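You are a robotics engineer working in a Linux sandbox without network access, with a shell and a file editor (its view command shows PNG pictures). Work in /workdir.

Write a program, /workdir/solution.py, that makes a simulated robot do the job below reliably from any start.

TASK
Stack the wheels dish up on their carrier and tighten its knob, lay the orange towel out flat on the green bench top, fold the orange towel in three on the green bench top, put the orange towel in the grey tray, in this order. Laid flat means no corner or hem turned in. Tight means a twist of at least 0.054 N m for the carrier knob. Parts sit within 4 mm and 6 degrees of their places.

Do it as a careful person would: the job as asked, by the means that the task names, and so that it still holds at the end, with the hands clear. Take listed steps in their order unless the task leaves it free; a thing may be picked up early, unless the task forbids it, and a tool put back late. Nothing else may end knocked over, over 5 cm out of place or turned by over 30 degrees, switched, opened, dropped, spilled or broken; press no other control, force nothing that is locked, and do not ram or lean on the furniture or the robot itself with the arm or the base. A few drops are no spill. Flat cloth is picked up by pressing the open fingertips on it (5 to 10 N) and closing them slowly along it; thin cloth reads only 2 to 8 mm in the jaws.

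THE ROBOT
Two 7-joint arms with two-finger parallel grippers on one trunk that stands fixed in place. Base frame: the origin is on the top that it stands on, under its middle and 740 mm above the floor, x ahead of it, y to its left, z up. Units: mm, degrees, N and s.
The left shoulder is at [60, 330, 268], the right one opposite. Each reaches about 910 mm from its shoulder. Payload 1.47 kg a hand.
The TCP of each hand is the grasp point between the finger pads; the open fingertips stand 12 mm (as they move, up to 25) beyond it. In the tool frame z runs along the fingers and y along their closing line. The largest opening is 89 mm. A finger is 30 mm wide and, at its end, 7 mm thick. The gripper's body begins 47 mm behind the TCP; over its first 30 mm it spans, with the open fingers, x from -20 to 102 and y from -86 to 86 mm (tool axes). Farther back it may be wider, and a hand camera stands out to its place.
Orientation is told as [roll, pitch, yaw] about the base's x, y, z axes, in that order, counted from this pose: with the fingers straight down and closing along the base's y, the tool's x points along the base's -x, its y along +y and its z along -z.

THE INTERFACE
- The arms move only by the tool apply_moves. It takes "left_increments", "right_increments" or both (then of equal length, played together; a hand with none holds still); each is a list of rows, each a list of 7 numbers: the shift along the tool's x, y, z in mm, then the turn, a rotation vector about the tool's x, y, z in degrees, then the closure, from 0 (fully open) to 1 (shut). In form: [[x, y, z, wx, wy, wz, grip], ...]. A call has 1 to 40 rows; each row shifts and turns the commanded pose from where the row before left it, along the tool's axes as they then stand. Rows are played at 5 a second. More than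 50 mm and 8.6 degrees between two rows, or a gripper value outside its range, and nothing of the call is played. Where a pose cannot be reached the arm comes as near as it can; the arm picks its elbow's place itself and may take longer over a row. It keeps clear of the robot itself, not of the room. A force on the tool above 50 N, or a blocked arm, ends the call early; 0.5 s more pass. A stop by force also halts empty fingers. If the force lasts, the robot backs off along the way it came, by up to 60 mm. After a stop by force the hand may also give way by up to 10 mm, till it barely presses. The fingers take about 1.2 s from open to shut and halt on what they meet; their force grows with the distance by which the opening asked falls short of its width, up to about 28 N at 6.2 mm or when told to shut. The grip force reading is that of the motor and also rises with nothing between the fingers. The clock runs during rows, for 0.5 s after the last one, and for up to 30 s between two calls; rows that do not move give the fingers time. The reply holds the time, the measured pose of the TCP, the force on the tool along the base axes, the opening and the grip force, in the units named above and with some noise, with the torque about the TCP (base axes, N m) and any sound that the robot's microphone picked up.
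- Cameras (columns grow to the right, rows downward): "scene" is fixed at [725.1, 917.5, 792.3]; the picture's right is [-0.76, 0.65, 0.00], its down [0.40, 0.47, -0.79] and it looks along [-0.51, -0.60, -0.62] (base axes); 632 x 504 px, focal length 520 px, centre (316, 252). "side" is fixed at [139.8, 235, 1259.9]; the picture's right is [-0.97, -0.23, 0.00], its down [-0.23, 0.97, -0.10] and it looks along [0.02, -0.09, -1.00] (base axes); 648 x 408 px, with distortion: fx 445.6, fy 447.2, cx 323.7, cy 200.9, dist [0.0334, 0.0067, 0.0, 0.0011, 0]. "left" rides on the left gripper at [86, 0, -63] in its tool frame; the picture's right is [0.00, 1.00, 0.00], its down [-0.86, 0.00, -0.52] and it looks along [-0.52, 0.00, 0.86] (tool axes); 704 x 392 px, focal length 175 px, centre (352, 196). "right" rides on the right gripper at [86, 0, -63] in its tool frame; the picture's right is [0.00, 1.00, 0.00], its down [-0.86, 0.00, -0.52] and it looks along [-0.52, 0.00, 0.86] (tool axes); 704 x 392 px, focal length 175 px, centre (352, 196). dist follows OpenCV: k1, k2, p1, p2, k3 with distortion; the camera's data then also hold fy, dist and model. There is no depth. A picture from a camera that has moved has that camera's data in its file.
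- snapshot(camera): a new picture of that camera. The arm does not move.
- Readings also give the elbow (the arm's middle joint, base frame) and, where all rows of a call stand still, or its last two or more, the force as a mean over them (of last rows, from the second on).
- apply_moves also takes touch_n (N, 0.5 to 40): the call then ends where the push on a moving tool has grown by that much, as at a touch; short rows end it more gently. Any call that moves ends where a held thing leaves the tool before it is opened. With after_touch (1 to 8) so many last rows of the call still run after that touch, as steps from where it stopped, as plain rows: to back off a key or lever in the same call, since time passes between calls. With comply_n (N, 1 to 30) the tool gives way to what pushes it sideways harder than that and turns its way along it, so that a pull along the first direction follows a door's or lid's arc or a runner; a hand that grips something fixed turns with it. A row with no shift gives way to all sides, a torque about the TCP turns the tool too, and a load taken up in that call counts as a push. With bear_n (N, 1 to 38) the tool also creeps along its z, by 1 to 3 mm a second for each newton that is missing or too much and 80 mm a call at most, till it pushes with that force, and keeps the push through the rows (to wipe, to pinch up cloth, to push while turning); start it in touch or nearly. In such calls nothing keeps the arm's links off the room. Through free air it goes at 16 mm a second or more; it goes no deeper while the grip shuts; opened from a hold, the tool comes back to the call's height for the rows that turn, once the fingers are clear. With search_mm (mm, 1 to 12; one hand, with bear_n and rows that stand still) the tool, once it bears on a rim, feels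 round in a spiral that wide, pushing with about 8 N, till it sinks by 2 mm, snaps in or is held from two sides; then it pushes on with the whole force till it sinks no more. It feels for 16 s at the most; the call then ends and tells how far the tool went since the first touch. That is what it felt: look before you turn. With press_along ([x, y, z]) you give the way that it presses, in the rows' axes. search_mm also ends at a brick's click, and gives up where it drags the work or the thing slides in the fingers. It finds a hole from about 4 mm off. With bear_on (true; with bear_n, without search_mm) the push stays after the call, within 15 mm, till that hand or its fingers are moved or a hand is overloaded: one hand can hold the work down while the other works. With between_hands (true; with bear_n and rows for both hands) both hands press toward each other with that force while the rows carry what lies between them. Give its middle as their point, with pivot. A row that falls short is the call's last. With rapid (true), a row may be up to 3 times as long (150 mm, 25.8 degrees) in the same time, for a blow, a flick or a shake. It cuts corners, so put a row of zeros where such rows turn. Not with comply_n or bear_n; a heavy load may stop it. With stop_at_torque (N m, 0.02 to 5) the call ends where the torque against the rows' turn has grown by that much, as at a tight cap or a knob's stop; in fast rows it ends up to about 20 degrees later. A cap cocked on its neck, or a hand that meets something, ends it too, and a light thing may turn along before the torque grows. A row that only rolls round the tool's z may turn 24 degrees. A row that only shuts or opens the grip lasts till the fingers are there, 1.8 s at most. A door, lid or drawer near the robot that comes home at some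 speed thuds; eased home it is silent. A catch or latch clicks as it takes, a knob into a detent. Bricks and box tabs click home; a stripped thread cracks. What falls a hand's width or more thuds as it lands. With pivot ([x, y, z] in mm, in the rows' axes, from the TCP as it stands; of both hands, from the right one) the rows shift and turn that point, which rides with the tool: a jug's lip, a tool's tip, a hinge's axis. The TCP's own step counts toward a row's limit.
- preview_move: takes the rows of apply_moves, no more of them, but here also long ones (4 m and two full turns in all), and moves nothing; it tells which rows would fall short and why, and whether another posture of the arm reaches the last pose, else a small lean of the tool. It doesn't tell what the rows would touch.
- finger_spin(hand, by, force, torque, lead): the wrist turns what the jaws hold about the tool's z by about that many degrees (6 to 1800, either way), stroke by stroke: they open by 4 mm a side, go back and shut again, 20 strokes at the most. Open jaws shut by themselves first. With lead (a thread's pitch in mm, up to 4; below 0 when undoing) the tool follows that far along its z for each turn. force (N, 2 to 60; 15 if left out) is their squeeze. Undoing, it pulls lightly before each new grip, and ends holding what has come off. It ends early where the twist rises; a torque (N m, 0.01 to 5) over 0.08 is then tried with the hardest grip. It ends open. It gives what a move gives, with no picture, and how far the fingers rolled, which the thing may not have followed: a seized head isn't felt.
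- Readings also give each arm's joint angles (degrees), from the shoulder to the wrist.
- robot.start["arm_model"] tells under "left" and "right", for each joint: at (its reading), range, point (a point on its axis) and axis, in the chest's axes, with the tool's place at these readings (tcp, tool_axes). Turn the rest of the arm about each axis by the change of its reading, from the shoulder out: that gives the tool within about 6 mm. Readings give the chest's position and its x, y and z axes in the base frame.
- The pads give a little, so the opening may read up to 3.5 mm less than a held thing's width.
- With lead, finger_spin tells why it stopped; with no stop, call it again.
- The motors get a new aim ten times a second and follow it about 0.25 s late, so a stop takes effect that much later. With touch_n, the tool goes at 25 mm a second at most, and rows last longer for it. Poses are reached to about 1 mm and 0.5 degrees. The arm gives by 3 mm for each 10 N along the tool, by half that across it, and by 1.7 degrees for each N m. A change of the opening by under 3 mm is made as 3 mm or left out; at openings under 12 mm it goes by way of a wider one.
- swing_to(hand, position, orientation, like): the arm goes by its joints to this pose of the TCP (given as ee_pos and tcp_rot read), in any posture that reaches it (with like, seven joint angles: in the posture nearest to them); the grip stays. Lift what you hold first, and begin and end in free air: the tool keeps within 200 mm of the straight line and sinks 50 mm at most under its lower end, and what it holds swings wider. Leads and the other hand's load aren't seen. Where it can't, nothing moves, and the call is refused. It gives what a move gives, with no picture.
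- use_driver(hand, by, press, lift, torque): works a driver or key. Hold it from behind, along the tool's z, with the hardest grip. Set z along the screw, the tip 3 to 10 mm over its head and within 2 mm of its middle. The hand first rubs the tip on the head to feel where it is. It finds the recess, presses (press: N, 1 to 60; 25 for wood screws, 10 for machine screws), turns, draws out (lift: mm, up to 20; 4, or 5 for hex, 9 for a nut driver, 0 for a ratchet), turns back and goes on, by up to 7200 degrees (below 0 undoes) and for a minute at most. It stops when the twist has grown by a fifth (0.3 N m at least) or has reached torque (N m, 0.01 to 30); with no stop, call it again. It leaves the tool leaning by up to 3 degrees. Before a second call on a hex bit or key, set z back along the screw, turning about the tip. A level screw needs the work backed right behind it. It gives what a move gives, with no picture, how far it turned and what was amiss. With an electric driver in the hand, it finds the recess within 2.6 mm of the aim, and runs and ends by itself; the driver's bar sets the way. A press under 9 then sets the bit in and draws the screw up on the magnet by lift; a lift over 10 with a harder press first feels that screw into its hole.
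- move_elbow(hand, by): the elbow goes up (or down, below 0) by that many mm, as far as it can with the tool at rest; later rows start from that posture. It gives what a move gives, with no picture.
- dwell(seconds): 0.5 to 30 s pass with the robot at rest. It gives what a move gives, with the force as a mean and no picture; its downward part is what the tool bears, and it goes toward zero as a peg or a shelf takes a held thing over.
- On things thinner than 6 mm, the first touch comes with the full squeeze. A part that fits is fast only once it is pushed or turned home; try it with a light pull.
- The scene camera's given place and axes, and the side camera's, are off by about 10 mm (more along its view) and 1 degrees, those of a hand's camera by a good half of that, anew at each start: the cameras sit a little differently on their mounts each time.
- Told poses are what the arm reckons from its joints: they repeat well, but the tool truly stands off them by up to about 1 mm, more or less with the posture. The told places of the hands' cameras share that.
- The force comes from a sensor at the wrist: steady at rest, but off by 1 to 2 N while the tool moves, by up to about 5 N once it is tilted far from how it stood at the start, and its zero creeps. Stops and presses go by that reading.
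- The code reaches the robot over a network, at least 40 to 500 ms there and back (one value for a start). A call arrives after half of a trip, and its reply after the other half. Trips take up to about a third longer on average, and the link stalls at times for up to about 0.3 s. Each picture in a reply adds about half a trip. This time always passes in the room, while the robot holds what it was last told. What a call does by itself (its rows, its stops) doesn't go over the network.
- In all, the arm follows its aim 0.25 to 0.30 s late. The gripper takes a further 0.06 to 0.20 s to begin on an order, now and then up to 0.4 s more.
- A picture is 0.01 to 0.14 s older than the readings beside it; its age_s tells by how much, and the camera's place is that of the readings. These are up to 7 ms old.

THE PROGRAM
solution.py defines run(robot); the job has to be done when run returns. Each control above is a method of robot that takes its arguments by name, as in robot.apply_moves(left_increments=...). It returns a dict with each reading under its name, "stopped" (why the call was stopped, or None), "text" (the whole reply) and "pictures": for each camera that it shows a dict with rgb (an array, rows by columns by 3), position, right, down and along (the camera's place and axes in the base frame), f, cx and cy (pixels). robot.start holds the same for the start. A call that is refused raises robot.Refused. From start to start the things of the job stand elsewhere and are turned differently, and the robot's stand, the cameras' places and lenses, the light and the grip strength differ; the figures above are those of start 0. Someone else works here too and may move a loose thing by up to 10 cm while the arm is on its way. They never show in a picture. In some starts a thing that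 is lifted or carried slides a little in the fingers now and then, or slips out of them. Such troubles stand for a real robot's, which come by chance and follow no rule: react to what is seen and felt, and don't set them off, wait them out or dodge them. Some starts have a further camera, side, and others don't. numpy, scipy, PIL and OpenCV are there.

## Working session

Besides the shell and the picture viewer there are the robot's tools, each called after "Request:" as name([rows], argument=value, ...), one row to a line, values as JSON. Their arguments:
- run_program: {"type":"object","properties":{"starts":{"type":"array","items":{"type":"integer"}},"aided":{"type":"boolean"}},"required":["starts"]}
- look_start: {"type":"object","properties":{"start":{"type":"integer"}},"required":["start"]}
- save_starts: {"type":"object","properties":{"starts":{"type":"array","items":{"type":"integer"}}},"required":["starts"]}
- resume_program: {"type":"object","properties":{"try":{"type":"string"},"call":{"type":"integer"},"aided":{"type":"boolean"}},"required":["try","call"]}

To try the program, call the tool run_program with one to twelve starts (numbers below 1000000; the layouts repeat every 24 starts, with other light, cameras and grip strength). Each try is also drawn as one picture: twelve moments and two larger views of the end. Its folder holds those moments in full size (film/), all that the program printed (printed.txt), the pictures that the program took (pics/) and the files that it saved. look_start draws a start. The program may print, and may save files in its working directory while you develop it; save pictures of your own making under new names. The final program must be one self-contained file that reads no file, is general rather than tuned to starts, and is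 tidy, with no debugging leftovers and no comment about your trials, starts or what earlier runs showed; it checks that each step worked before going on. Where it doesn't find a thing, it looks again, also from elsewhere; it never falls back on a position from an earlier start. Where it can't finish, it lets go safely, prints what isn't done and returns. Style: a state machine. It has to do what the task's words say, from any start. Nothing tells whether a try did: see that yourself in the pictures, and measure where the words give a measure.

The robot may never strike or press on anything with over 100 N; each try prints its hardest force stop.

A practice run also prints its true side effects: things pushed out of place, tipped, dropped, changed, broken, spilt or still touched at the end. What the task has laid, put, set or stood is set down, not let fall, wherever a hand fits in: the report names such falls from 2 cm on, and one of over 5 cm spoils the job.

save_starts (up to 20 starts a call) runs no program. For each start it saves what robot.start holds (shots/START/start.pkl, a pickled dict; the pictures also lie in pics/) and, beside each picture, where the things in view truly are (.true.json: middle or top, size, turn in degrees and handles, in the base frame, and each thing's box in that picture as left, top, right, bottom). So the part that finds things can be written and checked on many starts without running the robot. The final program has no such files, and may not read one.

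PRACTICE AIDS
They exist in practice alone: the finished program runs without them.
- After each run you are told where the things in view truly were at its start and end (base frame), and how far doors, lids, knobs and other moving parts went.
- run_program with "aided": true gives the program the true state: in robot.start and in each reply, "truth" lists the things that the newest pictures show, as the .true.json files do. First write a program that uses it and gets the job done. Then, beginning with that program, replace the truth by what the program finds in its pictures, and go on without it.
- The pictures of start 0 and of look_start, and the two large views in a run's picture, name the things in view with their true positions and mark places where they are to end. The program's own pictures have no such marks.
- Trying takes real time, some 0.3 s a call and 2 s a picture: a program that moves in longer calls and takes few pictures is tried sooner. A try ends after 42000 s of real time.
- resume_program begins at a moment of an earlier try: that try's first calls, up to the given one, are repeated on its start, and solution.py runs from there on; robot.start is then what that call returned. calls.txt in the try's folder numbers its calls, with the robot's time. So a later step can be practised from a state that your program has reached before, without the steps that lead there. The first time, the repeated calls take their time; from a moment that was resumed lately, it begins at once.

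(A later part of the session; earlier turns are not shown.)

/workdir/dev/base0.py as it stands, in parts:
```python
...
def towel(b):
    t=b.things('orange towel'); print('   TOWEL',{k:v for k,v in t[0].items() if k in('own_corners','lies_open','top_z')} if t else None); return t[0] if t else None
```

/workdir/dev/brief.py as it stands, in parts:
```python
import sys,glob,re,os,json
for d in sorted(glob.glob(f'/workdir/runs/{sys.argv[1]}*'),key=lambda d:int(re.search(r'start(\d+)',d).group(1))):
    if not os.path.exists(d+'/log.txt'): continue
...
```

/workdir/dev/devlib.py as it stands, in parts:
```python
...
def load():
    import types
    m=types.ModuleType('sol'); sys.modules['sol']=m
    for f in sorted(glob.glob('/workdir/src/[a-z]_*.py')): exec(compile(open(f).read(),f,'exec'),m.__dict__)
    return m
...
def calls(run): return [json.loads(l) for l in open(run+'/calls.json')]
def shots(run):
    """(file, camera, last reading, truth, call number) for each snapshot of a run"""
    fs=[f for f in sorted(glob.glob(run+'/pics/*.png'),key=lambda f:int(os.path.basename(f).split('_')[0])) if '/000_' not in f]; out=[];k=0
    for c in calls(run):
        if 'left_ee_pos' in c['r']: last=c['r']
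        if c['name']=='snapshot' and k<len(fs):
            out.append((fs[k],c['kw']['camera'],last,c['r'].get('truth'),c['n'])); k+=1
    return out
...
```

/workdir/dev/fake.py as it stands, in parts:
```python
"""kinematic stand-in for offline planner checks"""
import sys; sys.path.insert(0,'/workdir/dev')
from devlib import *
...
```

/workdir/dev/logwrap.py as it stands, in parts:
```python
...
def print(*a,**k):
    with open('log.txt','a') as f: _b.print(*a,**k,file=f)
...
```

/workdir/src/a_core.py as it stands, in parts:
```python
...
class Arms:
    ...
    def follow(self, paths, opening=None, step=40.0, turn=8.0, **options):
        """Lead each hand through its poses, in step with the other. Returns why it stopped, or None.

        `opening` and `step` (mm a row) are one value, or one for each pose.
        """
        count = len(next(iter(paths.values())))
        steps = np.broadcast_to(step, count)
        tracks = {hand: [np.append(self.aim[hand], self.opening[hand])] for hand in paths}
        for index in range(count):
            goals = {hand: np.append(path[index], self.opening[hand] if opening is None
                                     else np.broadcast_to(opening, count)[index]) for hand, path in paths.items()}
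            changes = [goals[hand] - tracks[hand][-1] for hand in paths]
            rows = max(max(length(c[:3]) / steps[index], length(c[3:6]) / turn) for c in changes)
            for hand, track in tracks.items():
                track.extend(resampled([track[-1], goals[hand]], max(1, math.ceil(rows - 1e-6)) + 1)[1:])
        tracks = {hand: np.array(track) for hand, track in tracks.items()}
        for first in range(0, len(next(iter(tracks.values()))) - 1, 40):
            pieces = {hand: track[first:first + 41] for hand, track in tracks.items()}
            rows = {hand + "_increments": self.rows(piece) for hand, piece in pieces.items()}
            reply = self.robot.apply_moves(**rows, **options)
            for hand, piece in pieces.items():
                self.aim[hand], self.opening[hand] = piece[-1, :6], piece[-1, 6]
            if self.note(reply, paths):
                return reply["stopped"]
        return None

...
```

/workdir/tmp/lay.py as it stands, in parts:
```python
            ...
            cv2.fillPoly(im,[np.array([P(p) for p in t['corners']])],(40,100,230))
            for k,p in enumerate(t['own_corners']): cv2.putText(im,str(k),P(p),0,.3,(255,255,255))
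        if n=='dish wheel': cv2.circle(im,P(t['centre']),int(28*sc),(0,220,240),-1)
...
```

```bash
cd /workdir && cat > dev/show.py <<'EOF'
import sys; sys.path.insert(0,'/workdir/dev')
from devlib import *
run=glob.glob('/workdir/runs/'+sys.argv[1])[0]; a,b=int(sys.argv[2]),int(sys.argv[3]); hs=sys.argv[4] if len(sys.argv)>4 else 'lr'; J='j' in hs
I=lambda v:'['+' '.join('%.0f'%x for x in v)+']'
F=lambda v:'['+' '.join('%.1f'%x for x in v)+']'
for c in calls(run):
    if not a<=c['n']<=b: continue
    r=c['r']; kw={k:(len(v) if 'incr' in k else v) for k,v in c['kw'].items()}; kw=' '.join(f"{k.replace('_increments','')}={v}" for k,v in kw.items())
    if c['name']=='snapshot':
        print(c['n'],'snap',kw,[ (t['name'][-7:],I(t['centre']),t.get('tilt'),t.get('yaw')) for t in r.get('truth',[]) if 'centre' in t and 'tray' not in t['name'] and 'towel' not in t['name']] if 't' in hs else '',
              [([I(p) for p in t['own_corners']],t['lies_open'],t['top_z']) for t in r.get('truth',[]) if 'towel' in t['name']] if 'c' in hs else ''); continue
    o=f"{c['n']} t={r['clock']:.0f} {c['name'][:6]} {kw}"
    for h in('left','right'):
        if h[0] in hs and (h in kw or c['name']!='apply_moves'): o+=f" |{h[0]} {F(r[h+'_ee_pos'])} {I(r[h+'_tcp_rot'])} w{r[h+'_gripper_width']}"+(f" J{I(r[h+'_joint angles'])} E{I(r[h+'_elbow'])}" if J else f" F{F(r[h+'_contact_force'])} Tz{r[h+'_wrist_torque'][2]} g{r[h+'_finger_force']:.0f}")
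    print(o,(r['stopped'] or '')[:70], '; '.join(l[:200] for l in r['text'].split('\n') if not l.startswith(('left_','right_','chest','clock','stopped'))))
EOF
python3 dev/show.py 005_start1 57 62 lj; python3 dev/show.py 005_start16 1 8 lj; python3 dev/show.py 005_start19 83 108 lrj; python3 dev/show.py 005_start17 97 116 lrj;  python3 dev/show.py 005_start3 33 37 lrj; python3 -c "
import pickle
d=pickle.load(open('shots/0/start.pkl','rb')); m=d['arm_model']
for h in m: print(h,m[h])"
```

```text
57 t=82 apply_ left=5 touch_n=4.0 |l [341.3 157.0 29.3] [-0 -22 -160] w89.0 J[-29 14 52 144 6 44 39] E[169 344 545]  left joints allow a turn about the tool's z of: [260.0, -140.0]
58 t=85 apply_ left=1 |l [341.4 157.0 29.5] [0 -22 -160] w56.3 J[-30 14 52 144 6 44 38] E[169 344 545]  left joints allow a turn about the tool's z of: [260.0, -140.0]
59 snap camera=left  
60 t=86 apply_ left=3 |l [339.8 157.2 79.5] [0 -22 -160] w56.3 J[-33 1 56 143 18 55 30] E[112 312 561]  left joints allow a turn about the tool's z of: [200.0, -140.0]
61 t=89 apply_ left=14 rapid=True |l [202.9 182.1 124.7] [0 -21 -160] w56.3 J[-13 -47 42 164 42 80 17] E[-116 255 496] stopped in row 7 (left hand): the arm was blocked (upper arm on someth left joints allow a turn about the tool's z of: [290.0, -110.0]; the left upper arm leant on something, up to 37 N; hardest press of base, trunk or arm so far: 31 N; stops so far: 1
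62 t=91 apply_ left=4 |l [203.0 182.1 175.4] [0 -21 -160] w80.3 J[-12 -52 35 158 36 89 20] E[-132 258 484]  left joints allow a turn about the tool's z of: [290.0, -100.0]; hardest press of base, trunk or arm so far: 31 N; stops so far: 1
1 t=3 apply_ left=11 right=11 rapid=True |l [364.8 450.5 320.4] [-0 0 180] w88.8 J[32 -41 -38 128 -24 86 3] E[-59 442 517]  left joints allow a turn about the tool's z of: [230.0, -200.0]; right joints allow a turn about the tool's z of: [150.0, -280.0]
2 snap camera=left  
3 snap camera=right  
4 t=7 apply_ left=8 right=8 rapid=True |l [365.0 119.7 320.0] [-0 0 180] w88.8 J[50 -22 -12 123 -5 78 39] E[29 384 559]  left joints allow a turn about the tool's z of: [280.0, -140.0]; right joints allow a turn about the tool's z of: [200.0, -230.0]
5 snap camera=left  
6 snap camera=right  
7 t=12 apply_ left=13 right=13 rapid=True |l [258.3 316.7 297.2] [0 -0 -161] w88.8 J[33 -62 -17 148 -14 93 43] E[-127 470 452] stopped in row 6 (left hand): the arm was blocked (upper arm on someth left joints allow a turn about the tool's z of: [310.0, -190.0]; right joints allow a turn about the tool's z of: [180.0, -210.0]; the left upper arm leant on something, up to 64 N; hardest press of base, trunk or arm so far: 59 N; stops so far: 1
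8 t=13 apply_ left=2 |l [258.4 316.7 296.7] [0 -0 -161] w88.8 J[33 -62 -17 148 -14 93 43] E[-127 470 452]  left joints allow a turn about the tool's z of: [310.0, -190.0]; the left upper arm leant on something, up to 19 N; hardest press of base, trunk or arm so far: 59 N; stops so far: 1
83 t=145 apply_ left=3 |l [311.8 325.0 81.2] [-0 0 45] w56.4 J[12 -30 -14 171 -11 39 -126] E[-36 364 548]  left joints allow a turn about the tool's z of: [90.0, -350.0]
84 t=149 apply_ left=15 rapid=True |l [268.3 59.2 183.2] [-0 0 45] w56.4 J[31 -24 20 146 10 56 -91] E[-12 351 556]  left joints allow a turn about the tool's z of: [90.0, -300.0]
85 snap camera=left  
86 t=152 apply_ left=12 rapid=True |l [205.1 171.8 164.7] [-0 1 45] w56.4 J[37 -55 10 168 10 66 -96] E[-112 448 480] stopped in row 6 (left hand): the arm was blocked (upper arm on someth left joints allow a turn about the tool's z of: [150.0, -250.0]; the left upper arm leant on something, up to 67 N; hardest press of base, trunk or arm so far: 65 N; stops so far: 1
87 t=154 apply_ left=2 |l [205.0 171.9 175.0] [-0 1 45] w80.4 J[37 -55 9 167 9 68 -96] E[-115 450 477]  left joints allow a turn about the tool's z of: [150.0, -250.0]; heard: thud; hardest press of base, trunk or arm so far: 65 N; stops so far: 1
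88 t=155 apply_ right=2 |r [278.0 -640.6 259.9] [0 0 125] w88.8 J[17 -40 -57 128 -33 79 30] E[-87 -420 511]  right joints allow a turn about the tool's z of: [170.0, -230.0]; hardest press of base, trunk or arm so far: 65 N; stops so far: 1
89 t=159 apply_ left=13 right=13 rapid=True |l [329.7 449.7 319.8] [0 0 -90] w88.8 J[-39 -37 11 134 7 83 59] E[-39 236 532] |r [331.3 -119.2 320.0] [-0 0 90] w88.8 J[38 -26 -0 127 -0 79 128] E[-5 -382 554]  left joints allow a turn about the tool's z of: [330.0, -190.0]; right joints allow a turn about the tool's z of: [50.0, -360.0]; hardest press of base, trunk or arm so far: 65 N; stops so far: 1
90 snap camera=left  
91 snap camera=right  
92 t=163 apply_ left=8 right=8 rapid=True |l [330.8 120.9 319.9] [0 -0 -90] w88.8 J[-25 -43 44 126 28 88 99] E[-79 224 509] |r [331.5 -449.3 319.8] [-0 0 90] w88.8 J[21 -44 -30 133 -21 87 90] E[-91 -416 510]  left joints allow a turn about the tool's z of: [310.0, -90.0]; right joints allow a turn about the tool's z of: [190.0, -330.0]; hardest press of base, trunk or arm so far: 65 N; stops so far: 1
93 snap camera=left  
94 snap camera=right  
95 t=168 apply_ right=5 left=5 rapid=True |l [270.4 58.8 204.6] [0 0 -90] w88.8 J[-18 -49 58 140 42 76 106] E[-121 226 481] |r [279.0 -639.6 260.2] [0 0 125] w88.8 J[25 -49 -60 127 -41 85 37] E[-106 -458 480]  left joints allow a turn about the tool's z of: [320.0, -80.0]; right joints allow a turn about the tool's z of: [160.0, -240.0]; hardest press of base, trunk or arm so far: 65 N; stops so far: 1
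96 snap camera=left  
97 t=170 apply_ left=7 rapid=True |l [261.6 73.8 199.0] [-1 -0 -94] w88.8 J[-14 -50 55 144 41 75 101] E[-128 237 479] stopped in row 2 (left hand): the arm was blocked (upper arm on someth left joints allow a turn about the tool's z of: [310.0, -80.0]; the left upper arm leant on something, up to 55 N; hardest press of base, trunk or arm so far: 65 N; stops so far: 2
98 t=171 apply_ left=2 |l [261.4 73.8 198.9] [-1 -0 -94] w88.8 J[-14 -50 55 144 41 76 101] E[-128 237 479]  left joints allow a turn about the tool's z of: [310.0, -80.0]; the left upper arm leant on something, up to 12 N; hardest press of base, trunk or arm so far: 65 N; stops so far: 2
99 t=174 apply_ right=2 |r [277.8 -639.9 260.2] [0 0 125] w88.8 J[25 -49 -60 127 -41 85 37] E[-106 -458 479]  right joints allow a turn about the tool's z of: [160.0, -240.0]; hardest press of base, trunk or arm so far: 65 N; stops so far: 2
100 t=177 apply_ left=11 right=11 rapid=True |l [430.3 450.0 321.6] [-0 -0 135] w88.8 J[-20 -18 2 120 0 78 -63] E[24 315 563] |r [431.6 -119.1 319.1] [0 -0 -135] w88.8 J[98 -21 -58 112 -18 81 0] E[116 -404 551]  left joints allow a turn about the tool's z of: [120.0, -250.0]; right joints allow a turn about the tool's z of: [180.0, -210.0]; hardest press of base, trunk or arm so far: 65 N; stops so far: 2
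101 snap camera=left  
102 snap camera=right  
103 t=181 apply_ left=8 right=8 rapid=True |l [429.7 118.8 320.2] [-0 -0 135] w88.8 J[-4 -12 30 113 6 78 -21] E[44 303 564] |r [431.6 -448.0 319.4] [-0 -0 -135] w88.8 J[68 -49 -57 116 -40 94 -26] E[26 -535 481]  left joints allow a turn about the tool's z of: [160.0, -240.0]; right joints allow a turn about the tool's z of: [230.0, -170.0]; hardest press of base, trunk or arm so far: 65 N; stops so far: 2
104 snap camera=left  
105 snap camera=right  
106 t=185 apply_ right=7 left=7 rapid=True |l [269.1 59.7 204.6] [-0 -0 135] w88.8 J[9 -31 39 143 21 63 -10] E[-58 315 541] |r [277.9 -640.0 259.6] [0 -0 125] w88.8 J[25 -49 -60 127 -41 85 36] E[-106 -457 480]  left joints allow a turn about the tool's z of: [180.0, -210.0]; right joints allow a turn about the tool's z of: [160.0, -240.0]; hardest press of base, trunk or arm so far: 65 N; stops so far: 2
107 snap camera=left  
108 t=194 apply_ left=32 right=32 rapid=True |l [278.6 641.4 261.2] [0 0 -125] w88.8 J[-49 -19 -6 130 -2 68 1] E[27 300 562] |r [154.1 220.1 76.9] [-0 -11 158] w88.8 J[75 26 2 109 14 44 88] E[103 -158 507]  right hand out of reach, approached as far as the arm can: row 31 (row 31: the arm would meet the other arm; short by 33.0 mm and 1.0 degrees); left joints allow a turn about the tool's z of: [230.0, -180.0]; right joints allow a turn about the tool's z of: [100.0, -20.0]; hardest press of base, trunk or arm so far: 65 N; stops so far: 2
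97 t=199 apply_ left=10 rapid=True |l [277.0 641.4 259.5] [-1 0 -125] w62.0 J[-37 -20 -16 131 -6 68 5] E[11 311 561]  left joints allow a turn about the tool's z of: [230.0, -180.0]
98 t=204 apply_ right=21 rapid=True |r [161.9 166.8 129.3] [0 0 134] w62.0 J[42 18 39 116 -14 51 135] E[133 -221 535]  right hand out of reach, approached as far as the arm can: row 19 (row 19: the arm would meet the other arm; short by 36.0 mm and 0.0 degrees); right joints allow a turn about the tool's z of: [40.0, -50.0]
99 t=207 apply_ left=2 |l [276.4 642.0 259.7] [-1 0 -125] w86.2 J[-37 -20 -16 131 -6 68 5] E[11 311 561]  left joints allow a turn about the tool's z of: [0.0, -180.0]
100 t=208 apply_ right=4 |r [162.2 166.5 129.3] [0 0 134] w86.2 J[42 18 39 116 -14 51 135] E[133 -221 535]  right hand out of reach, approached as far as the arm can: row 2 (row 2: the arm would meet the other arm; short by 15.0 mm and 0.0 degrees); right joints allow a turn about the tool's z of: [40.0, -50.0]
101 t=211 apply_ left=8 right=8 rapid=True |l [329.2 449.7 317.5] [-1 1 -90] w88.9 J[-36 -37 9 134 5 82 61] E[-43 244 534] |r [329.7 -120.7 320.2] [-0 0 90] w88.9 J[19 -28 15 127 7 80 121] E[-32 -347 550]  left joints allow a turn about the tool's z of: [330.0, -190.0]; right joints allow a turn about the tool's z of: [90.0, -360.0]
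102 snap camera=left  
103 snap camera=right  
104 t=214 apply_ left=8 right=8 rapid=True |l [328.4 119.8 312.9] [-1 0 -90] w88.9 J[-22 -40 43 126 26 87 102] E[-76 237 516] |r [329.9 -450.2 319.3] [-0 0 90] w88.9 J[4 -39 -20 134 -12 84 79] E[-85 -357 527]  left joints allow a turn about the tool's z of: [310.0, -90.0]; right joints allow a turn about the tool's z of: [190.0, -330.0]
105 snap camera=left  
106 snap camera=right  
107 t=218 apply_ right=5 left=5 rapid=True |l [292.4 162.2 198.3] [-1 0 -126] w88.9 J[-7 -44 38 152 27 69 66] E[-110 277 507] |r [278.2 -641.4 258.5] [-0 0 125] w88.9 J[8 -33 -52 129 -26 74 23] E[-66 -390 531]  left joints allow a turn about the tool's z of: [330.0, -140.0]; right joints allow a turn about the tool's z of: [170.0, -230.0]
108 snap camera=left  
109 t=223 apply_ left=10 rapid=True |l [277.9 641.1 260.1] [-1 0 -125] w62.0 J[-44 -19 -10 130 -4 68 4] E[21 305 562]  left joints allow a turn about the tool's z of: [230.0, -180.0]
110 t=228 apply_ right=21 rapid=True |r [158.8 169.2 127.6] [-0 0 134] w62.0 J[54 16 27 116 -10 50 132] E[115 -216 537]  right hand out of reach, approached as far as the arm can: row 19 (row 19: the arm would meet the other arm; short by 31.0 mm and 0.0 degrees); right joints allow a turn about the tool's z of: [0.0, -40.0]
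111 t=230 apply_ left=2 |l [276.2 641.2 259.5] [-1 0 -125] w86.2 J[-44 -19 -10 131 -4 68 4] E[20 304 562]  left joints allow a turn about the tool's z of: [0.0, -180.0]
112 t=232 apply_ right=4 |r [159.3 168.7 128.6] [-0 0 134] w86.2 J[54 16 27 116 -10 50 132] E[115 -216 538]  right hand out of reach, approached as far as the arm can: row 2 (row 2: the arm would meet the other arm; short by 15.0 mm and 0.0 degrees); right joints allow a turn about the tool's z of: [0.0, -40.0]
113 t=235 apply_ left=10 right=10 rapid=True |l [428.9 449.8 315.6] [0 -1 135] w88.9 J[-16 -17 -2 120 -1 78 -62] E[24 321 563] |r [429.4 -120.4 319.6] [-0 -0 -135] w88.9 J[34 -10 -4 113 -1 78 -15] E[61 -334 566]  left joints allow a turn about the tool's z of: [120.0, -250.0]; right joints allow a turn about the tool's z of: [190.0, -160.0]
114 snap camera=left  
115 snap camera=right  
116 t=239 apply_ left=8 right=8 rapid=True |l [429.1 119.4 311.4] [0 -1 135] w88.9 J[2 -11 25 114 5 77 -19] E[50 308 565] |r [429.9 -449.6 318.8] [-0 -0 -135] w88.9 J[18 -21 -30 119 -10 79 -53] E[11 -374 558]  left joints allow a turn about the tool's z of: [160.0, -240.0]; right joints allow a turn about the tool's z of: [240.0, -170.0]
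33 t=54 apply_ left=3 |l [328.1 87.4 80.6] [0 -22 29] w55.2 J[24 -6 26 153 -36 34 -71] E[65 302 564]  left joints allow a turn about the tool's z of: [100.0, -310.0]
34 t=57 apply_ left=9 rapid=True |l [431.2 160.0 180.7] [0 -22 29] w55.2 J[20 -15 12 145 -24 42 -102] E[32 329 564]  left joints allow a turn about the tool's z of: [80.0, -330.0]
35 snap camera=left  
36 t=60 apply_ left=13 rapid=True |l [266.3 201.9 158.3] [-0 -22 24] w55.2 J[37 -56 14 174 -12 54 -104] E[-120 449 474] stopped in row 6 (left hand): the arm was blocked; the commanded pose  left joints allow a turn about the tool's z of: [120.0, -150.0]; the left upper arm leant on something, up to 16 N; stops so far: 1
37 t=62 apply_ left=2 |l [265.0 203.2 166.3] [0 -22 24] w79.2 J[40 -56 10 173 -15 56 -102] E[-111 461 474] stopped in row 2 (left hand): the arm was blocked (upper arm on someth left joints allow a turn about the tool's z of: [120.0, -230.0]; the left upper arm leant on something, up to 56 N; heard: thud; hardest press of base, trunk or arm so far: 56 N; stops so far: 2
left {'at': [-85.99, -15.21, 0.22, 120.18, 0.26, 75.1, 94.18], 'range': [[-175.0, 175.0], [-116.0, 118.0], [-175.0, 175.0], [-3.0, 181.0], [-175.0, 175.0], [-95.0, 178.0], [-175.0, 175.0]], 'point': [[60.0, 330.0, 0.0], [60.0, 330.0, 0.0], [54.6, 253.3, 282.8], [58.4, 303.8, 296.5], [84.2, 653.8, 283.0], [84.2, 653.8, 283.0], [90.1, 729.4, 185.9]], 'axis': [[0.0, 0.0, -1.0], [-0.9975, 0.07, 0.0], [0.0184, 0.2617, -0.965], [-0.9973, 0.0737, 0.001], [-0.071, -0.9635, 0.2583], [-0.9974, 0.0726, -0.0034], [-0.0033, 0.0014, 1.0]], 'slides': [False, False, False, False, False, False, False], 'tcp': [90.5, 729.2, 36.1], 'tool_axes': [[-1.0, -0.0003, -0.0033], [-0.0003, 1.0, -0.0014], [0.0033, -0.0014, -1.0]]}
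right {'at': [35.13, 11.76, 7.38, 87.4, -1.57, 80.94, -137.38], 'range': [[-175.0, 175.0], [-116.0, 118.0], [-175.0, 175.0], [-3.0, 181.0], [-175.0, 175.0], [-95.0, 178.0], [-175.0, 175.0]], 'point': [[60.0, -330.0, 0.0], [60.0, -330.0, 0.0], [108.8, -295.6, 286.9], [146.6, -260.8, 276.3], [406.0, -25.2, 298.9], [406.0, -25.2, 298.9], [462.0, 26.2, 201.9]], 'axis': [[0.0, 0.0, 1.0], [-0.5754, 0.8179, 0.0], [0.1667, 0.1173, 0.979], [-0.6735, 0.7388, 0.0262], [0.727, 0.6683, -0.1574], [-0.6769, 0.7361, -0.0009], [0.0007, -0.0005, -1.0]], 'slides': [False, False, False, False, False, False, False], 'tcp': [462.1, 26.2, 52.1], 'tool_axes': [[-1.0, 0.0003, -0.0007], [0.0003, 1.0, -0.0005], [0.0007, -0.0005, -1.0]]}
```

```bash
cd /workdir && sed -i "s/if not l.startswith(('left_','right_','chest','clock','stopped'))/if not l.startswith(('left_','right_','chest','clock','stopped','hardest','stops so')) and 'joints allow' not in l/" dev/show.py && python3 dev/show.py 005_start0 110 146 lrt | cut -c1-330; python3 dev/show.py 005_start10 134 155 lrt | cut -c1-330;  python3 dev/show.py 005_start16 184 207 lrt | cut -c1-330; python3 dev/show.py 005_start14 135 161 lrt | cut -c1-330
```

```text
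110 t=161 apply_ left=13 rapid=True |l [354.9 256.6 180.0] [0 -0 166] w29.2 F[0.0 -0.1 -0.3] Tz0.0 g28  
111 snap camera=left [('carrier', '[355 259 64]', 0, -33.0), ('h wheel', '[354 259 27]', 0, -100.0), ('h wheel', '[354 259 79]', 0, -39.0), ('h wheel', '[354 259 105]', 0, -98.0), ('h wheel', '[354 259 53]', 0, -43.0), ('er knob', '[354 258 160]', 0, 124.0)] 
112 t=162 apply_ left=3 |l [355.2 256.7 161.4] [0 -0 166] w29.2 F[-0.2 -0.1 0.0] Tz0.0 g28  
113 t=164 apply_ left=7 rapid=True |l [355.2 257.0 160.9] [-0 -0 10] w29.2 F[0.0 -0.1 -0.2] Tz0.01 g28  
114 t=166 apply_ left=9 touch_n=3.0 |l [355.3 257.2 154.9] [-0 -0 10] w29.2 F[-0.7 0.5 -0.2] Tz0.01 g28 stopped in row 7 (left hand): the force on the tool changed by as much 
115 t=169 apply_ left=14 rapid=True stop_at_torque=0.15000000000000002 |l [355.7 256.3 154.0] [0 -0 -38] w29.2 F[0.0 0.1 -0.3] Tz0.0 g28  
116 t=171 apply_ left=1 |l [355.4 256.6 153.9] [0 0 -38] w43.9 F[-0.2 0.2 0.1] Tz0.0 g0  
117 t=174 apply_ left=14 rapid=True |l [356.0 256.4 154.2] [0 -0 10] w43.9 F[-0.1 0.3 0.1] Tz0.01 g0  
118 t=175 apply_ left=1 |l [355.3 257.2 153.9] [0 -0 10] w30.0 F[-0.6 2.7 0.6] Tz0.0 g28  
119 t=180 apply_ left=14 rapid=True stop_at_torque=0.15000000000000002 |l [356.1 257.3 151.8] [0 0 -38] w29.2 F[2.0 2.3 -0.1] Tz-0.08 g28  
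120 t=181 apply_ left=1 |l [355.6 256.3 151.7] [-0 0 -38] w43.9 F[-0.1 -0.1 0.0] Tz0.01 g0  
121 t=184 apply_ left=14 rapid=True |l [354.8 257.0 152.0] [-0 -0 10] w43.9 F[-0.2 0.2 -0.4] Tz0.01 g0  
122 t=186 apply_ left=1 |l [355.3 257.2 152.3] [0 -0 10] w29.6 F[-0.8 2.9 1.4] Tz0.0 g28  
123 t=192 apply_ left=14 rapid=True stop_at_torque=0.15000000000000002 |l [355.3 256.8 151.5] [0 0 -38] w29.2 F[-0.8 -0.7 -0.3] Tz0.01 g28  
124 t=194 apply_ left=1 |l [355.7 257.3 151.3] [0 0 -38] w43.9 F[0.0 0.0 -0.5] Tz0.01 g0  
125 t=198 apply_ left=14 rapid=True |l [355.5 256.6 151.0] [0 0 10] w43.9 F[0.1 -0.3 -0.3] Tz0.0 g0  
126 t=199 apply_ left=1 |l [355.5 256.8 151.0] [0 -0 10] w29.6 F[-0.4 0.0 0.1] Tz0.0 g28  
127 t=203 apply_ left=14 rapid=True stop_at_torque=0.15000000000000002 |l [355.5 256.1 150.7] [-0 -0 -38] w29.6 F[-0.8 -0.8 4.5] Tz0.0 g27  
128 t=204 apply_ left=1 |l [355.5 256.2 150.6] [-0 -0 -38] w43.6 F[-0.5 0.4 -0.1] Tz0.0 g0  
129 t=208 apply_ left=14 rapid=True |l [355.4 257.1 149.0] [0 0 10] w43.6 F[0.0 -0.1 -0.3] Tz0.01 g0  
130 t=209 apply_ left=1 |l [355.3 256.7 149.9] [0 0 10] w29.6 F[-0.4 0.0 0.3] Tz0.0 g28  
131 t=212 apply_ left=14 rapid=True stop_at_torque=0.15000000000000002 |l [355.8 256.3 149.7] [-0 -0 -38] w29.6 F[-0.3 -2.2 6.0] Tz-0.01 g28  
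132 t=214 apply_ left=1 |l [355.6 256.4 149.6] [-0 -0 -38] w44.5 F[0.0 -0.1 -0.2] Tz0.0 g0  
133 t=217 apply_ left=14 rapid=True |l [355.2 256.5 148.1] [-0 -0 10] w44.5 F[-0.4 0.2 -0.1] Tz0.0 g0  
134 t=219 apply_ left=1 |l [355.1 256.5 148.1] [-0 -0 10] w29.2 F[-0.3 0.4 0.2] Tz0.0 g29  
135 t=222 apply_ left=14 rapid=True stop_at_torque=0.15000000000000002 |l [355.6 256.4 147.9] [-0 -0 -38] w29.2 F[0.0 -2.7 4.0] Tz0.0 g28  
136 t=224 apply_ left=1 |l [355.5 256.4 147.9] [-0 -0 -38] w43.9 F[-0.2 0.2 -0.4] Tz0.0 g0  
137 t=227 apply_ left=14 rapid=True |l [355.6 256.6 145.7] [0 0 10] w43.9 F[-0.1 0.2 -0.2] Tz0.01 g0  
138 t=228 apply_ left=1 |l [355.6 256.8 146.9] [0 -0 10] w29.6 F[0.0 0.1 0.2] Tz0.0 g28  
139 t=231 apply_ left=8 rapid=True stop_at_torque=0.15000000000000002 |l [355.4 256.5 147.0] [0 -0 -170] w29.6 F[-0.1 -0.7 2.9] Tz0.01 g28  
140 t=232 apply_ left=1 |l [355.3 256.3 146.0] [0 -0 -170] w43.6 F[0.2 -0.1 0.1] Tz0.0 g0  
141 t=233 apply_ left=2 rapid=True |l [355.4 256.6 145.2] [0 0 166] w43.6 F[0.0 0.1 -0.2] Tz0.0 g0  
142 t=276 finger hand=left by=1080 force=15 torque=0.1 lead=1.25 |l [355.4 258.0 143.6] [-0 0 8] w44.5 F[-0.1 -0.1 0.2] Tz0.01 g0 |r [278.4 -641.1 260.2] [-0 0 125] w88.8 F[-0.1 0.0 -0.1] Tz-0.01 g0 the twist at the wrist rose to the torque asked for fingers rolled: 552.0; strokes: 5
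143 t=277 apply_ left=3 |l [355.9 257.9 183.7] [-0 0 8] w51.6 F[0.2 0.0 0.1] Tz0.0 g0  
144 t=278 apply_ left=2 rapid=True |l [355.3 256.6 205.4] [-0 0 24] w88.4 F[-0.2 0.2 -0.1] Tz0.0 g0  
145 snap camera=left [('carrier', '[356 257 64]', 0, -161.0), ('h wheel', '[355 258 27]', 0, 131.0), ('h wheel', '[355 258 79]', 0, -169.0), ('h wheel', '[356 258 105]', 0, 133.0), ('h wheel', '[356 258 53]', 0, -173.0), ('er knob', '[356 257 130]', 0, -26.0)] 
146 t=281 apply_ left=6 rapid=True |l [359.9 4.6 230.3] [0 -0 20] w88.4 F[0.1 0.0 0.0] Tz0.0 g0  
134 t=197 apply_ right=10 rapid=True |r [312.8 -75.5 179.7] [0 -0 -150] w29.5 F[0.2 0.3 0.0] Tz0.0 g28  
135 snap camera=right [('carrier', '[313 -74 64]', 0, 18.0), ('h wheel', '[312 -74 53]', 0, -155.0), ('h wheel', '[314 -74 79]', 0, -9.0), ('h wheel', '[313 -74 27]', 0, 1.0), ('h wheel', '[314 -74 105]', 0, 128.0), ('er knob', '[312 -76 159]', 0, -40.0)] 
136 t=199 apply_ right=3 |r [312.3 -74.7 161.3] [0 -0 -150] w29.5 F[0.2 0.1 0.0] Tz0.0 g28  
137 t=201 apply_ right=7 rapid=True |r [312.8 -75.1 160.6] [0 0 66] w29.5 F[0.3 0.1 -0.2] Tz0.0 g28  
138 t=203 apply_ right=9 touch_n=3.0 |r [312.1 -75.0 152.3] [0 0 67] w29.2 F[-1.5 -0.7 0.3] Tz0.01 g28 stopped in row 8 (right hand): the force on the tool changed by as muc 
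139 t=208 apply_ right=14 rapid=True stop_at_torque=0.15000000000000002 |r [312.4 -74.9 152.0] [-0 -0 -56] w28.8 F[-0.1 -0.7 0.5] Tz-0.01 g28 stopped in row 12 (right hand): the torque grew by the amount asked; t 
140 t=209 apply_ right=1 |r [313.0 -74.2 152.0] [-0 -0 -56] w44.4 F[0.3 0.0 -0.1] Tz0.0 g0  
141 t=210 apply_ right=4 rapid=True |r [313.1 -74.2 152.4] [-0 -0 -134] w44.4 F[0.3 0.1 0.0] Tz0.0 g0  
142 t=276 finger hand=right by=1080 force=15 torque=0.1 lead=1.25 |l [278.3 640.8 258.8] [-0 0 -125] w88.8 F[0.1 0.8 0.0] Tz0.01 g0 |r [313.0 -75.1 150.5] [-0 0 45] w44.9 F[0.4 0.0 -0.2] Tz0.0 g0  fingers rolled: 1080.0; strokes: 7
143 t=277 apply_ right=3 |r [312.6 -75.7 190.8] [-0 0 45] w50.9 F[0.2 0.2 -0.1] Tz0.0 g0  
144 t=279 apply_ right=3 rapid=True |r [312.3 -75.2 205.2] [0 0 83] w88.8 F[0.1 0.1 -0.2] Tz0.0 g0  
145 snap camera=right [('carrier', '[313 -75 64]', 0, -98.0), ('h wheel', '[314 -74 53]', 0, 90.0), ('h wheel', '[313 -75 79]', 0, -125.0), ('h wheel', '[313 -74 27]', 0, -115.0), ('h wheel', '[313 -75 105]', 0, 12.0), ('er knob', '[313 -75 129]', 0, 50.0)] 
146 t=280 apply_ right=2 rapid=True |r [312.7 -75.7 185.8] [0 0 83] w61.9 F[0.2 0.1 0.1] Tz0.0 g0  
147 t=281 apply_ right=2 |r [312.7 -75.8 185.9] [0 0 83] w61.9 F[0.1 0.1 0.1] Tz0.0 g0  
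148 t=282 apply_ right=2 |r [312.7 -75.8 185.9] [0 0 83] w61.9 F[0.2 0.1 0.0] Tz0.0 g0  
149 t=283 apply_ right=2 |r [313.0 -74.6 185.7] [0 0 82] w61.9 F[0.1 0.0 0.2] Tz0.0 g0  
150 t=285 apply_ right=8 touch_n=4.0 |r [313.0 -74.8 149.1] [0 0 82] w61.9 F[0.4 0.1 0.3] Tz0.0 g0  
151 t=287 apply_ right=7 rapid=True |r [312.9 -74.4 149.1] [0 -0 -133] w61.9 F[-0.1 0.1 -0.1] Tz0.0 g0  
152 t=362 finger hand=right by=1080 force=15 torque=0.1 lead=1.25 |l [278.3 640.8 258.8] [-0 0 -125] w88.8 F[0.2 0.8 -0.1] Tz0.01 g0 |r [312.6 -75.1 145.8] [0 -0 111] w44.9 F[0.4 -0.1 -0.1] Tz0.0 g0 the twist at the wrist rose to the torque asked for fingers rolled: 1036.0; strokes: 8
153 t=364 apply_ right=3 |r [312.5 -74.8 186.0] [-0 -0 111] w50.9 F[0.4 -0.1 0.0] Tz0.0 g0  
154 t=365 apply_ right=2 rapid=True |r [312.9 -75.2 204.6] [0 -0 113] w88.8 F[0.3 0.1 -0.3] Tz0.0 g0  
155 snap camera=right [('carrier', '[313 -75 64]', 0, -104.0), ('h wheel', '[314 -74 53]', 0, 83.0), ('h wheel', '[313 -75 79]', 0, -132.0), ('h wheel', '[313 -74 27]', 0, -121.0), ('h wheel', '[313 -75 105]', 0, 5.0), ('er knob', '[313 -75 126]', 0, 55.0)] 
184 t=326 apply_ left=2 |l [272.7 116.9 161.3] [0 0 120] w30.0 F[0.7 0.2 -0.3] Tz0.0 g28  
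185 t=328 apply_ left=7 rapid=True |l [273.5 116.7 160.7] [0 0 -24] w30.0 F[0.0 0.0 0.0] Tz0.01 g28  
186 t=330 apply_ left=9 touch_n=3.0 |l [273.6 116.8 155.7] [0 0 -24] w30.0 F[0.1 0.3 0.3] Tz0.01 g29 stopped in row 6 (left hand): the force on the tool changed by as much 
187 t=334 apply_ left=14 rapid=True stop_at_torque=0.15000000000000002 |l [273.6 117.2 154.5] [-0 0 -66] w30.0 F[0.6 2.9 1.2] Tz0.0 g28  
188 t=335 apply_ left=1 |l [273.7 116.2 154.2] [-0 0 -66] w44.0 F[0.3 0.0 -0.2] Tz0.0 g0  
189 t=339 apply_ left=14 rapid=True |l [273.5 116.4 154.1] [0 0 -24] w44.0 F[0.3 -0.2 -0.4] Tz0.0 g0  
190 t=341 apply_ left=1 |l [273.6 116.9 154.2] [0 0 -24] w30.0 F[1.2 2.2 0.1] Tz0.0 g28  
191 t=347 apply_ left=14 rapid=True stop_at_torque=0.15000000000000002 |l [273.4 116.8 152.7] [0 0 -66] w29.2 F[0.0 -0.6 -0.2] Tz-0.1 g27 stopped in row 14 (left hand): the torque grew by the amount asked; th 
192 t=349 apply_ left=1 |l [273.4 116.8 152.6] [0 0 -66] w44.4 F[0.4 0.2 -0.5] Tz0.0 g0  
193 t=351 apply_ left=7 rapid=True |l [273.6 116.6 153.1] [0 0 135] w44.4 F[0.2 0.1 -0.4] Tz0.0 g0  
194 t=416 finger hand=left by=1080 force=15 torque=0.1 lead=1.25 |l [272.8 116.6 149.9] [1 -0 -45] w44.4 F[0.3 0.0 -0.3] Tz-0.01 g0 |r [277.8 -640.1 260.2] [0 -0 125] w88.8 F[-0.4 -0.8 -0.2] Tz0.0 g0  fingers rolled: 1080.0; strokes: 7
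195 t=418 apply_ left=3 |l [272.5 116.6 190.2] [1 -0 -45] w51.2 F[0.4 0.1 -0.1] Tz-0.01 g0  
196 t=419 apply_ left=3 rapid=True |l [273.1 117.3 205.4] [0 -0 -7] w88.8 F[0.3 0.0 -0.3] Tz0.0 g0  
197 snap camera=left [('carrier', '[273 117 64]', 0, 110.0), ('h wheel', '[273 117 27]', 0, 52.0), ('h wheel', '[273 117 105]', 0, 52.0), ('h wheel', '[273 117 79]', 0, 104.0), ('h wheel', '[273 116 53]', 0, -52.0), ('er knob', '[273 117 129]', 0, -89.0)] 
198 t=422 apply_ left=2 rapid=True |l [272.6 117.3 185.6] [0 -0 -7] w62.0 F[0.2 0.3 -0.1] Tz0.0 g0  
199 t=423 apply_ left=2 |l [272.6 117.2 185.8] [0 -0 -7] w62.0 F[0.1 0.3 -0.4] Tz-0.01 g0  
200 t=424 apply_ left=2 |l [271.9 115.9 185.8] [-0 0 -7] w62.0 F[0.5 0.5 -0.2] Tz0.0 g0  
201 t=426 apply_ left=2 |l [272.5 117.3 186.7] [0 -0 -8] w62.0 F[0.6 0.2 -0.4] Tz-0.01 g0  
202 t=428 apply_ left=8 touch_n=4.0 |l [272.7 117.3 148.3] [0 -0 -8] w62.0 F[0.0 0.1 0.1] Tz0.0 g0  
203 t=430 apply_ left=7 rapid=True |l [273.0 117.1 148.6] [-0 -0 137] w62.0 F[0.4 0.1 0.2] Tz-0.01 g0  
204 t=504 finger hand=left by=1080 force=15 torque=0.1 lead=1.25 |l [273.1 119.2 146.4] [-0 -0 14] w44.4 F[0.3 0.1 -0.4] Tz0.0 g0 |r [277.8 -640.1 260.2] [0 -0 125] w88.8 F[-0.5 -0.3 -0.4] Tz-0.01 g0 the twist at the wrist rose to the torque asked for fingers rolled: 1031.0; strokes: 8
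205 t=506 apply_ left=3 |l [272.6 120.0 186.7] [-0 -0 14] w51.2 F[0.6 0.2 -0.5] Tz-0.01 g0  
206 t=507 apply_ left=2 rapid=True |l [272.2 116.6 205.0] [-0 -0 15] w88.8 F[0.7 0.2 -0.4] Tz-0.01 g0  
207 snap camera=left [('carrier', '[273 119 64]', 0, 104.0), ('h wheel', '[273 119 27]', 0, 46.0), ('h wheel', '[273 119 105]', 0, 46.0), ('h wheel', '[273 119 79]', 0, 98.0), ('h wheel', '[273 119 53]', 0, -58.0), ('er knob', '[273 119 126]', 0, -91.0)] 
135 t=247 apply_ left=14 rapid=True |l [204.9 -82.2 144.5] [-0 -0 -46] w43.6 F[-0.1 0.4 -0.1] Tz0.0 g0  
136 t=248 apply_ left=1 |l [205.0 -82.1 144.5] [-0 -0 -46] w29.2 F[0.2 1.0 0.0] Tz0.01 g28  
137 t=251 apply_ left=8 rapid=True stop_at_torque=0.15000000000000002 |l [205.0 -82.0 144.5] [0 -0 135] w29.2 F[-0.3 0.3 0.0] Tz0.0 g28  
138 t=252 apply_ left=1 |l [204.8 -82.1 144.5] [-0 -0 135] w43.9 F[0.0 0.2 -0.3] Tz-0.01 g0  
139 t=253 apply_ left=2 rapid=True |l [204.8 -82.2 144.4] [-0 -0 110] w43.9 F[-0.2 0.4 0.1] Tz0.0 g0  
140 t=317 finger hand=left by=1080 force=15 torque=0.1 lead=1.25 |l [204.9 -82.0 143.4] [-0 0 167] w43.9 F[0.2 0.5 -0.3] Tz-0.01 g0 |r [278.0 -640.9 259.5] [0 0 125] w88.8 F[0.1 0.4 -0.2] Tz0.0 g0  fingers rolled: 675.0; strokes: 8
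141 t=319 apply_ left=3 |l [205.2 -82.4 183.0] [-0 0 167] w50.8 F[0.1 0.6 -0.5] Tz-0.01 g0  
142 t=320 apply_ left=2 rapid=True |l [204.6 -81.9 205.2] [-0 -0 169] w88.8 F[0.4 0.3 -0.7] Tz-0.02 g0  
143 snap camera=left [('carrier', '[205 -81 64]', 0, 70.0), ('h wheel', '[205 -82 53]', 0, 137.0), ('h wheel', '[204 -82 27]', 0, 64.0), ('h wheel', '[204 -81 105]', 0, 45.0), ('h wheel', '[204 -81 79]', 0, 1.0), ('er knob', '[205 -81 130]', 0, 34.0)] 
144 t=321 apply_ left=2 rapid=True |l [205.0 -82.8 185.9] [-0 -0 169] w62.0 F[0.2 0.0 -0.5] Tz-0.01 g0  
145 t=323 apply_ left=2 |l [204.8 -82.6 185.9] [-0 -0 169] w62.0 F[0.1 0.5 -0.5] Tz-0.01 g0  
146 t=325 apply_ left=8 touch_n=4.0 |l [205.3 -82.8 148.7] [-0 -0 169] w62.0 F[0.3 0.2 0.0] Tz-0.01 g0  
147 t=326 apply_ left=3 rapid=True |l [205.4 -83.0 148.8] [-0 -0 109] w62.0 F[0.1 0.6 -0.4] Tz-0.01 g0  
148 t=392 finger hand=left by=1080 force=15 torque=0.1 lead=1.25 |l [205.2 -81.9 147.9] [-0 -0 -41] w43.2 F[-0.1 0.4 -0.2] Tz0.0 g0 |r [278.0 -640.9 259.5] [0 0 125] w88.8 F[-0.1 0.2 0.1] Tz-0.01 g0  fingers rolled: 1050.0; strokes: 7
149 t=394 apply_ left=3 |l [204.8 -81.4 188.5] [-0 -0 -41] w51.2 F[0.0 0.4 -0.3] Tz-0.01 g0  
150 t=395 apply_ left=2 rapid=True |l [204.7 -82.0 205.4] [0 -0 -33] w88.8 F[0.1 0.7 -0.3] Tz-0.02 g0  
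151 snap camera=left [('carrier', '[205 -80 64]', 0, 69.0), ('h wheel', '[205 -81 53]', 0, 136.0), ('h wheel', '[204 -81 27]', 0, 63.0), ('h wheel', '[204 -81 105]', 0, 44.0), ('h wheel', '[204 -80 79]', 0, 0.0), ('er knob', '[205 -80 127]', 0, 64.0)] 
152 t=397 apply_ left=2 rapid=True |l [204.3 -81.7 186.7] [0 -0 -33] w62.0 F[0.2 0.7 -0.4] Tz0.0 g0  
153 t=398 apply_ left=2 |l [204.4 -81.6 186.8] [0 -0 -33] w62.0 F[0.0 0.6 -0.2] Tz-0.01 g0  
154 t=399 apply_ left=2 |l [205.2 -82.7 185.5] [0 -0 -33] w62.0 F[0.0 0.8 -0.2] Tz-0.01 g0  
155 t=400 apply_ left=2 |l [205.2 -81.4 186.0] [-0 0 -33] w62.0 F[0.2 0.6 -0.2] Tz0.0 g0  
156 t=403 apply_ left=8 touch_n=4.0 |l [204.4 -81.6 149.5] [-0 0 -33] w62.0 F[0.1 0.6 -0.3] Tz-0.01 g0  
157 t=405 apply_ left=7 rapid=True |l [204.6 -81.9 149.8] [0 -0 111] w62.0 F[0.2 0.6 -0.4] Tz0.0 g0  
158 t=443 finger hand=left by=1080 force=15 torque=0.1 lead=1.25 |l [206.1 -80.1 148.4] [-0 -0 95] w44.5 F[-0.2 0.7 -0.3] Tz-0.01 g0 |r [278.0 -640.9 259.5] [0 0 125] w88.8 F[-0.2 0.1 0.1] Tz0.0 g0 the twist at the wrist rose to the torque asked for fingers rolled: 407.0; strokes: 5
159 t=445 apply_ left=3 |l [206.4 -79.8 188.8] [-0 -0 95] w51.2 F[0.2 0.4 -0.1] Tz0.0 g0  
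160 t=446 apply_ left=2 rapid=True |l [204.7 -81.9 205.2] [-0 0 94] w88.8 F[-0.1 0.8 -0.5] Tz-0.01 g0  
161 snap camera=left [('carrier', '[206 -80 64]', 0, 54.0), ('h wheel', '[206 -81 53]', 0, 121.0), ('h wheel', '[205 -80 27]', 0, 48.0), ('h wheel', '[205 -80 105]', 0, 29.0), ('h wheel', '[206 -80 79]', 0, -15.0), ('er knob', '[206 -80 126]', 0, -11.0)] 
```

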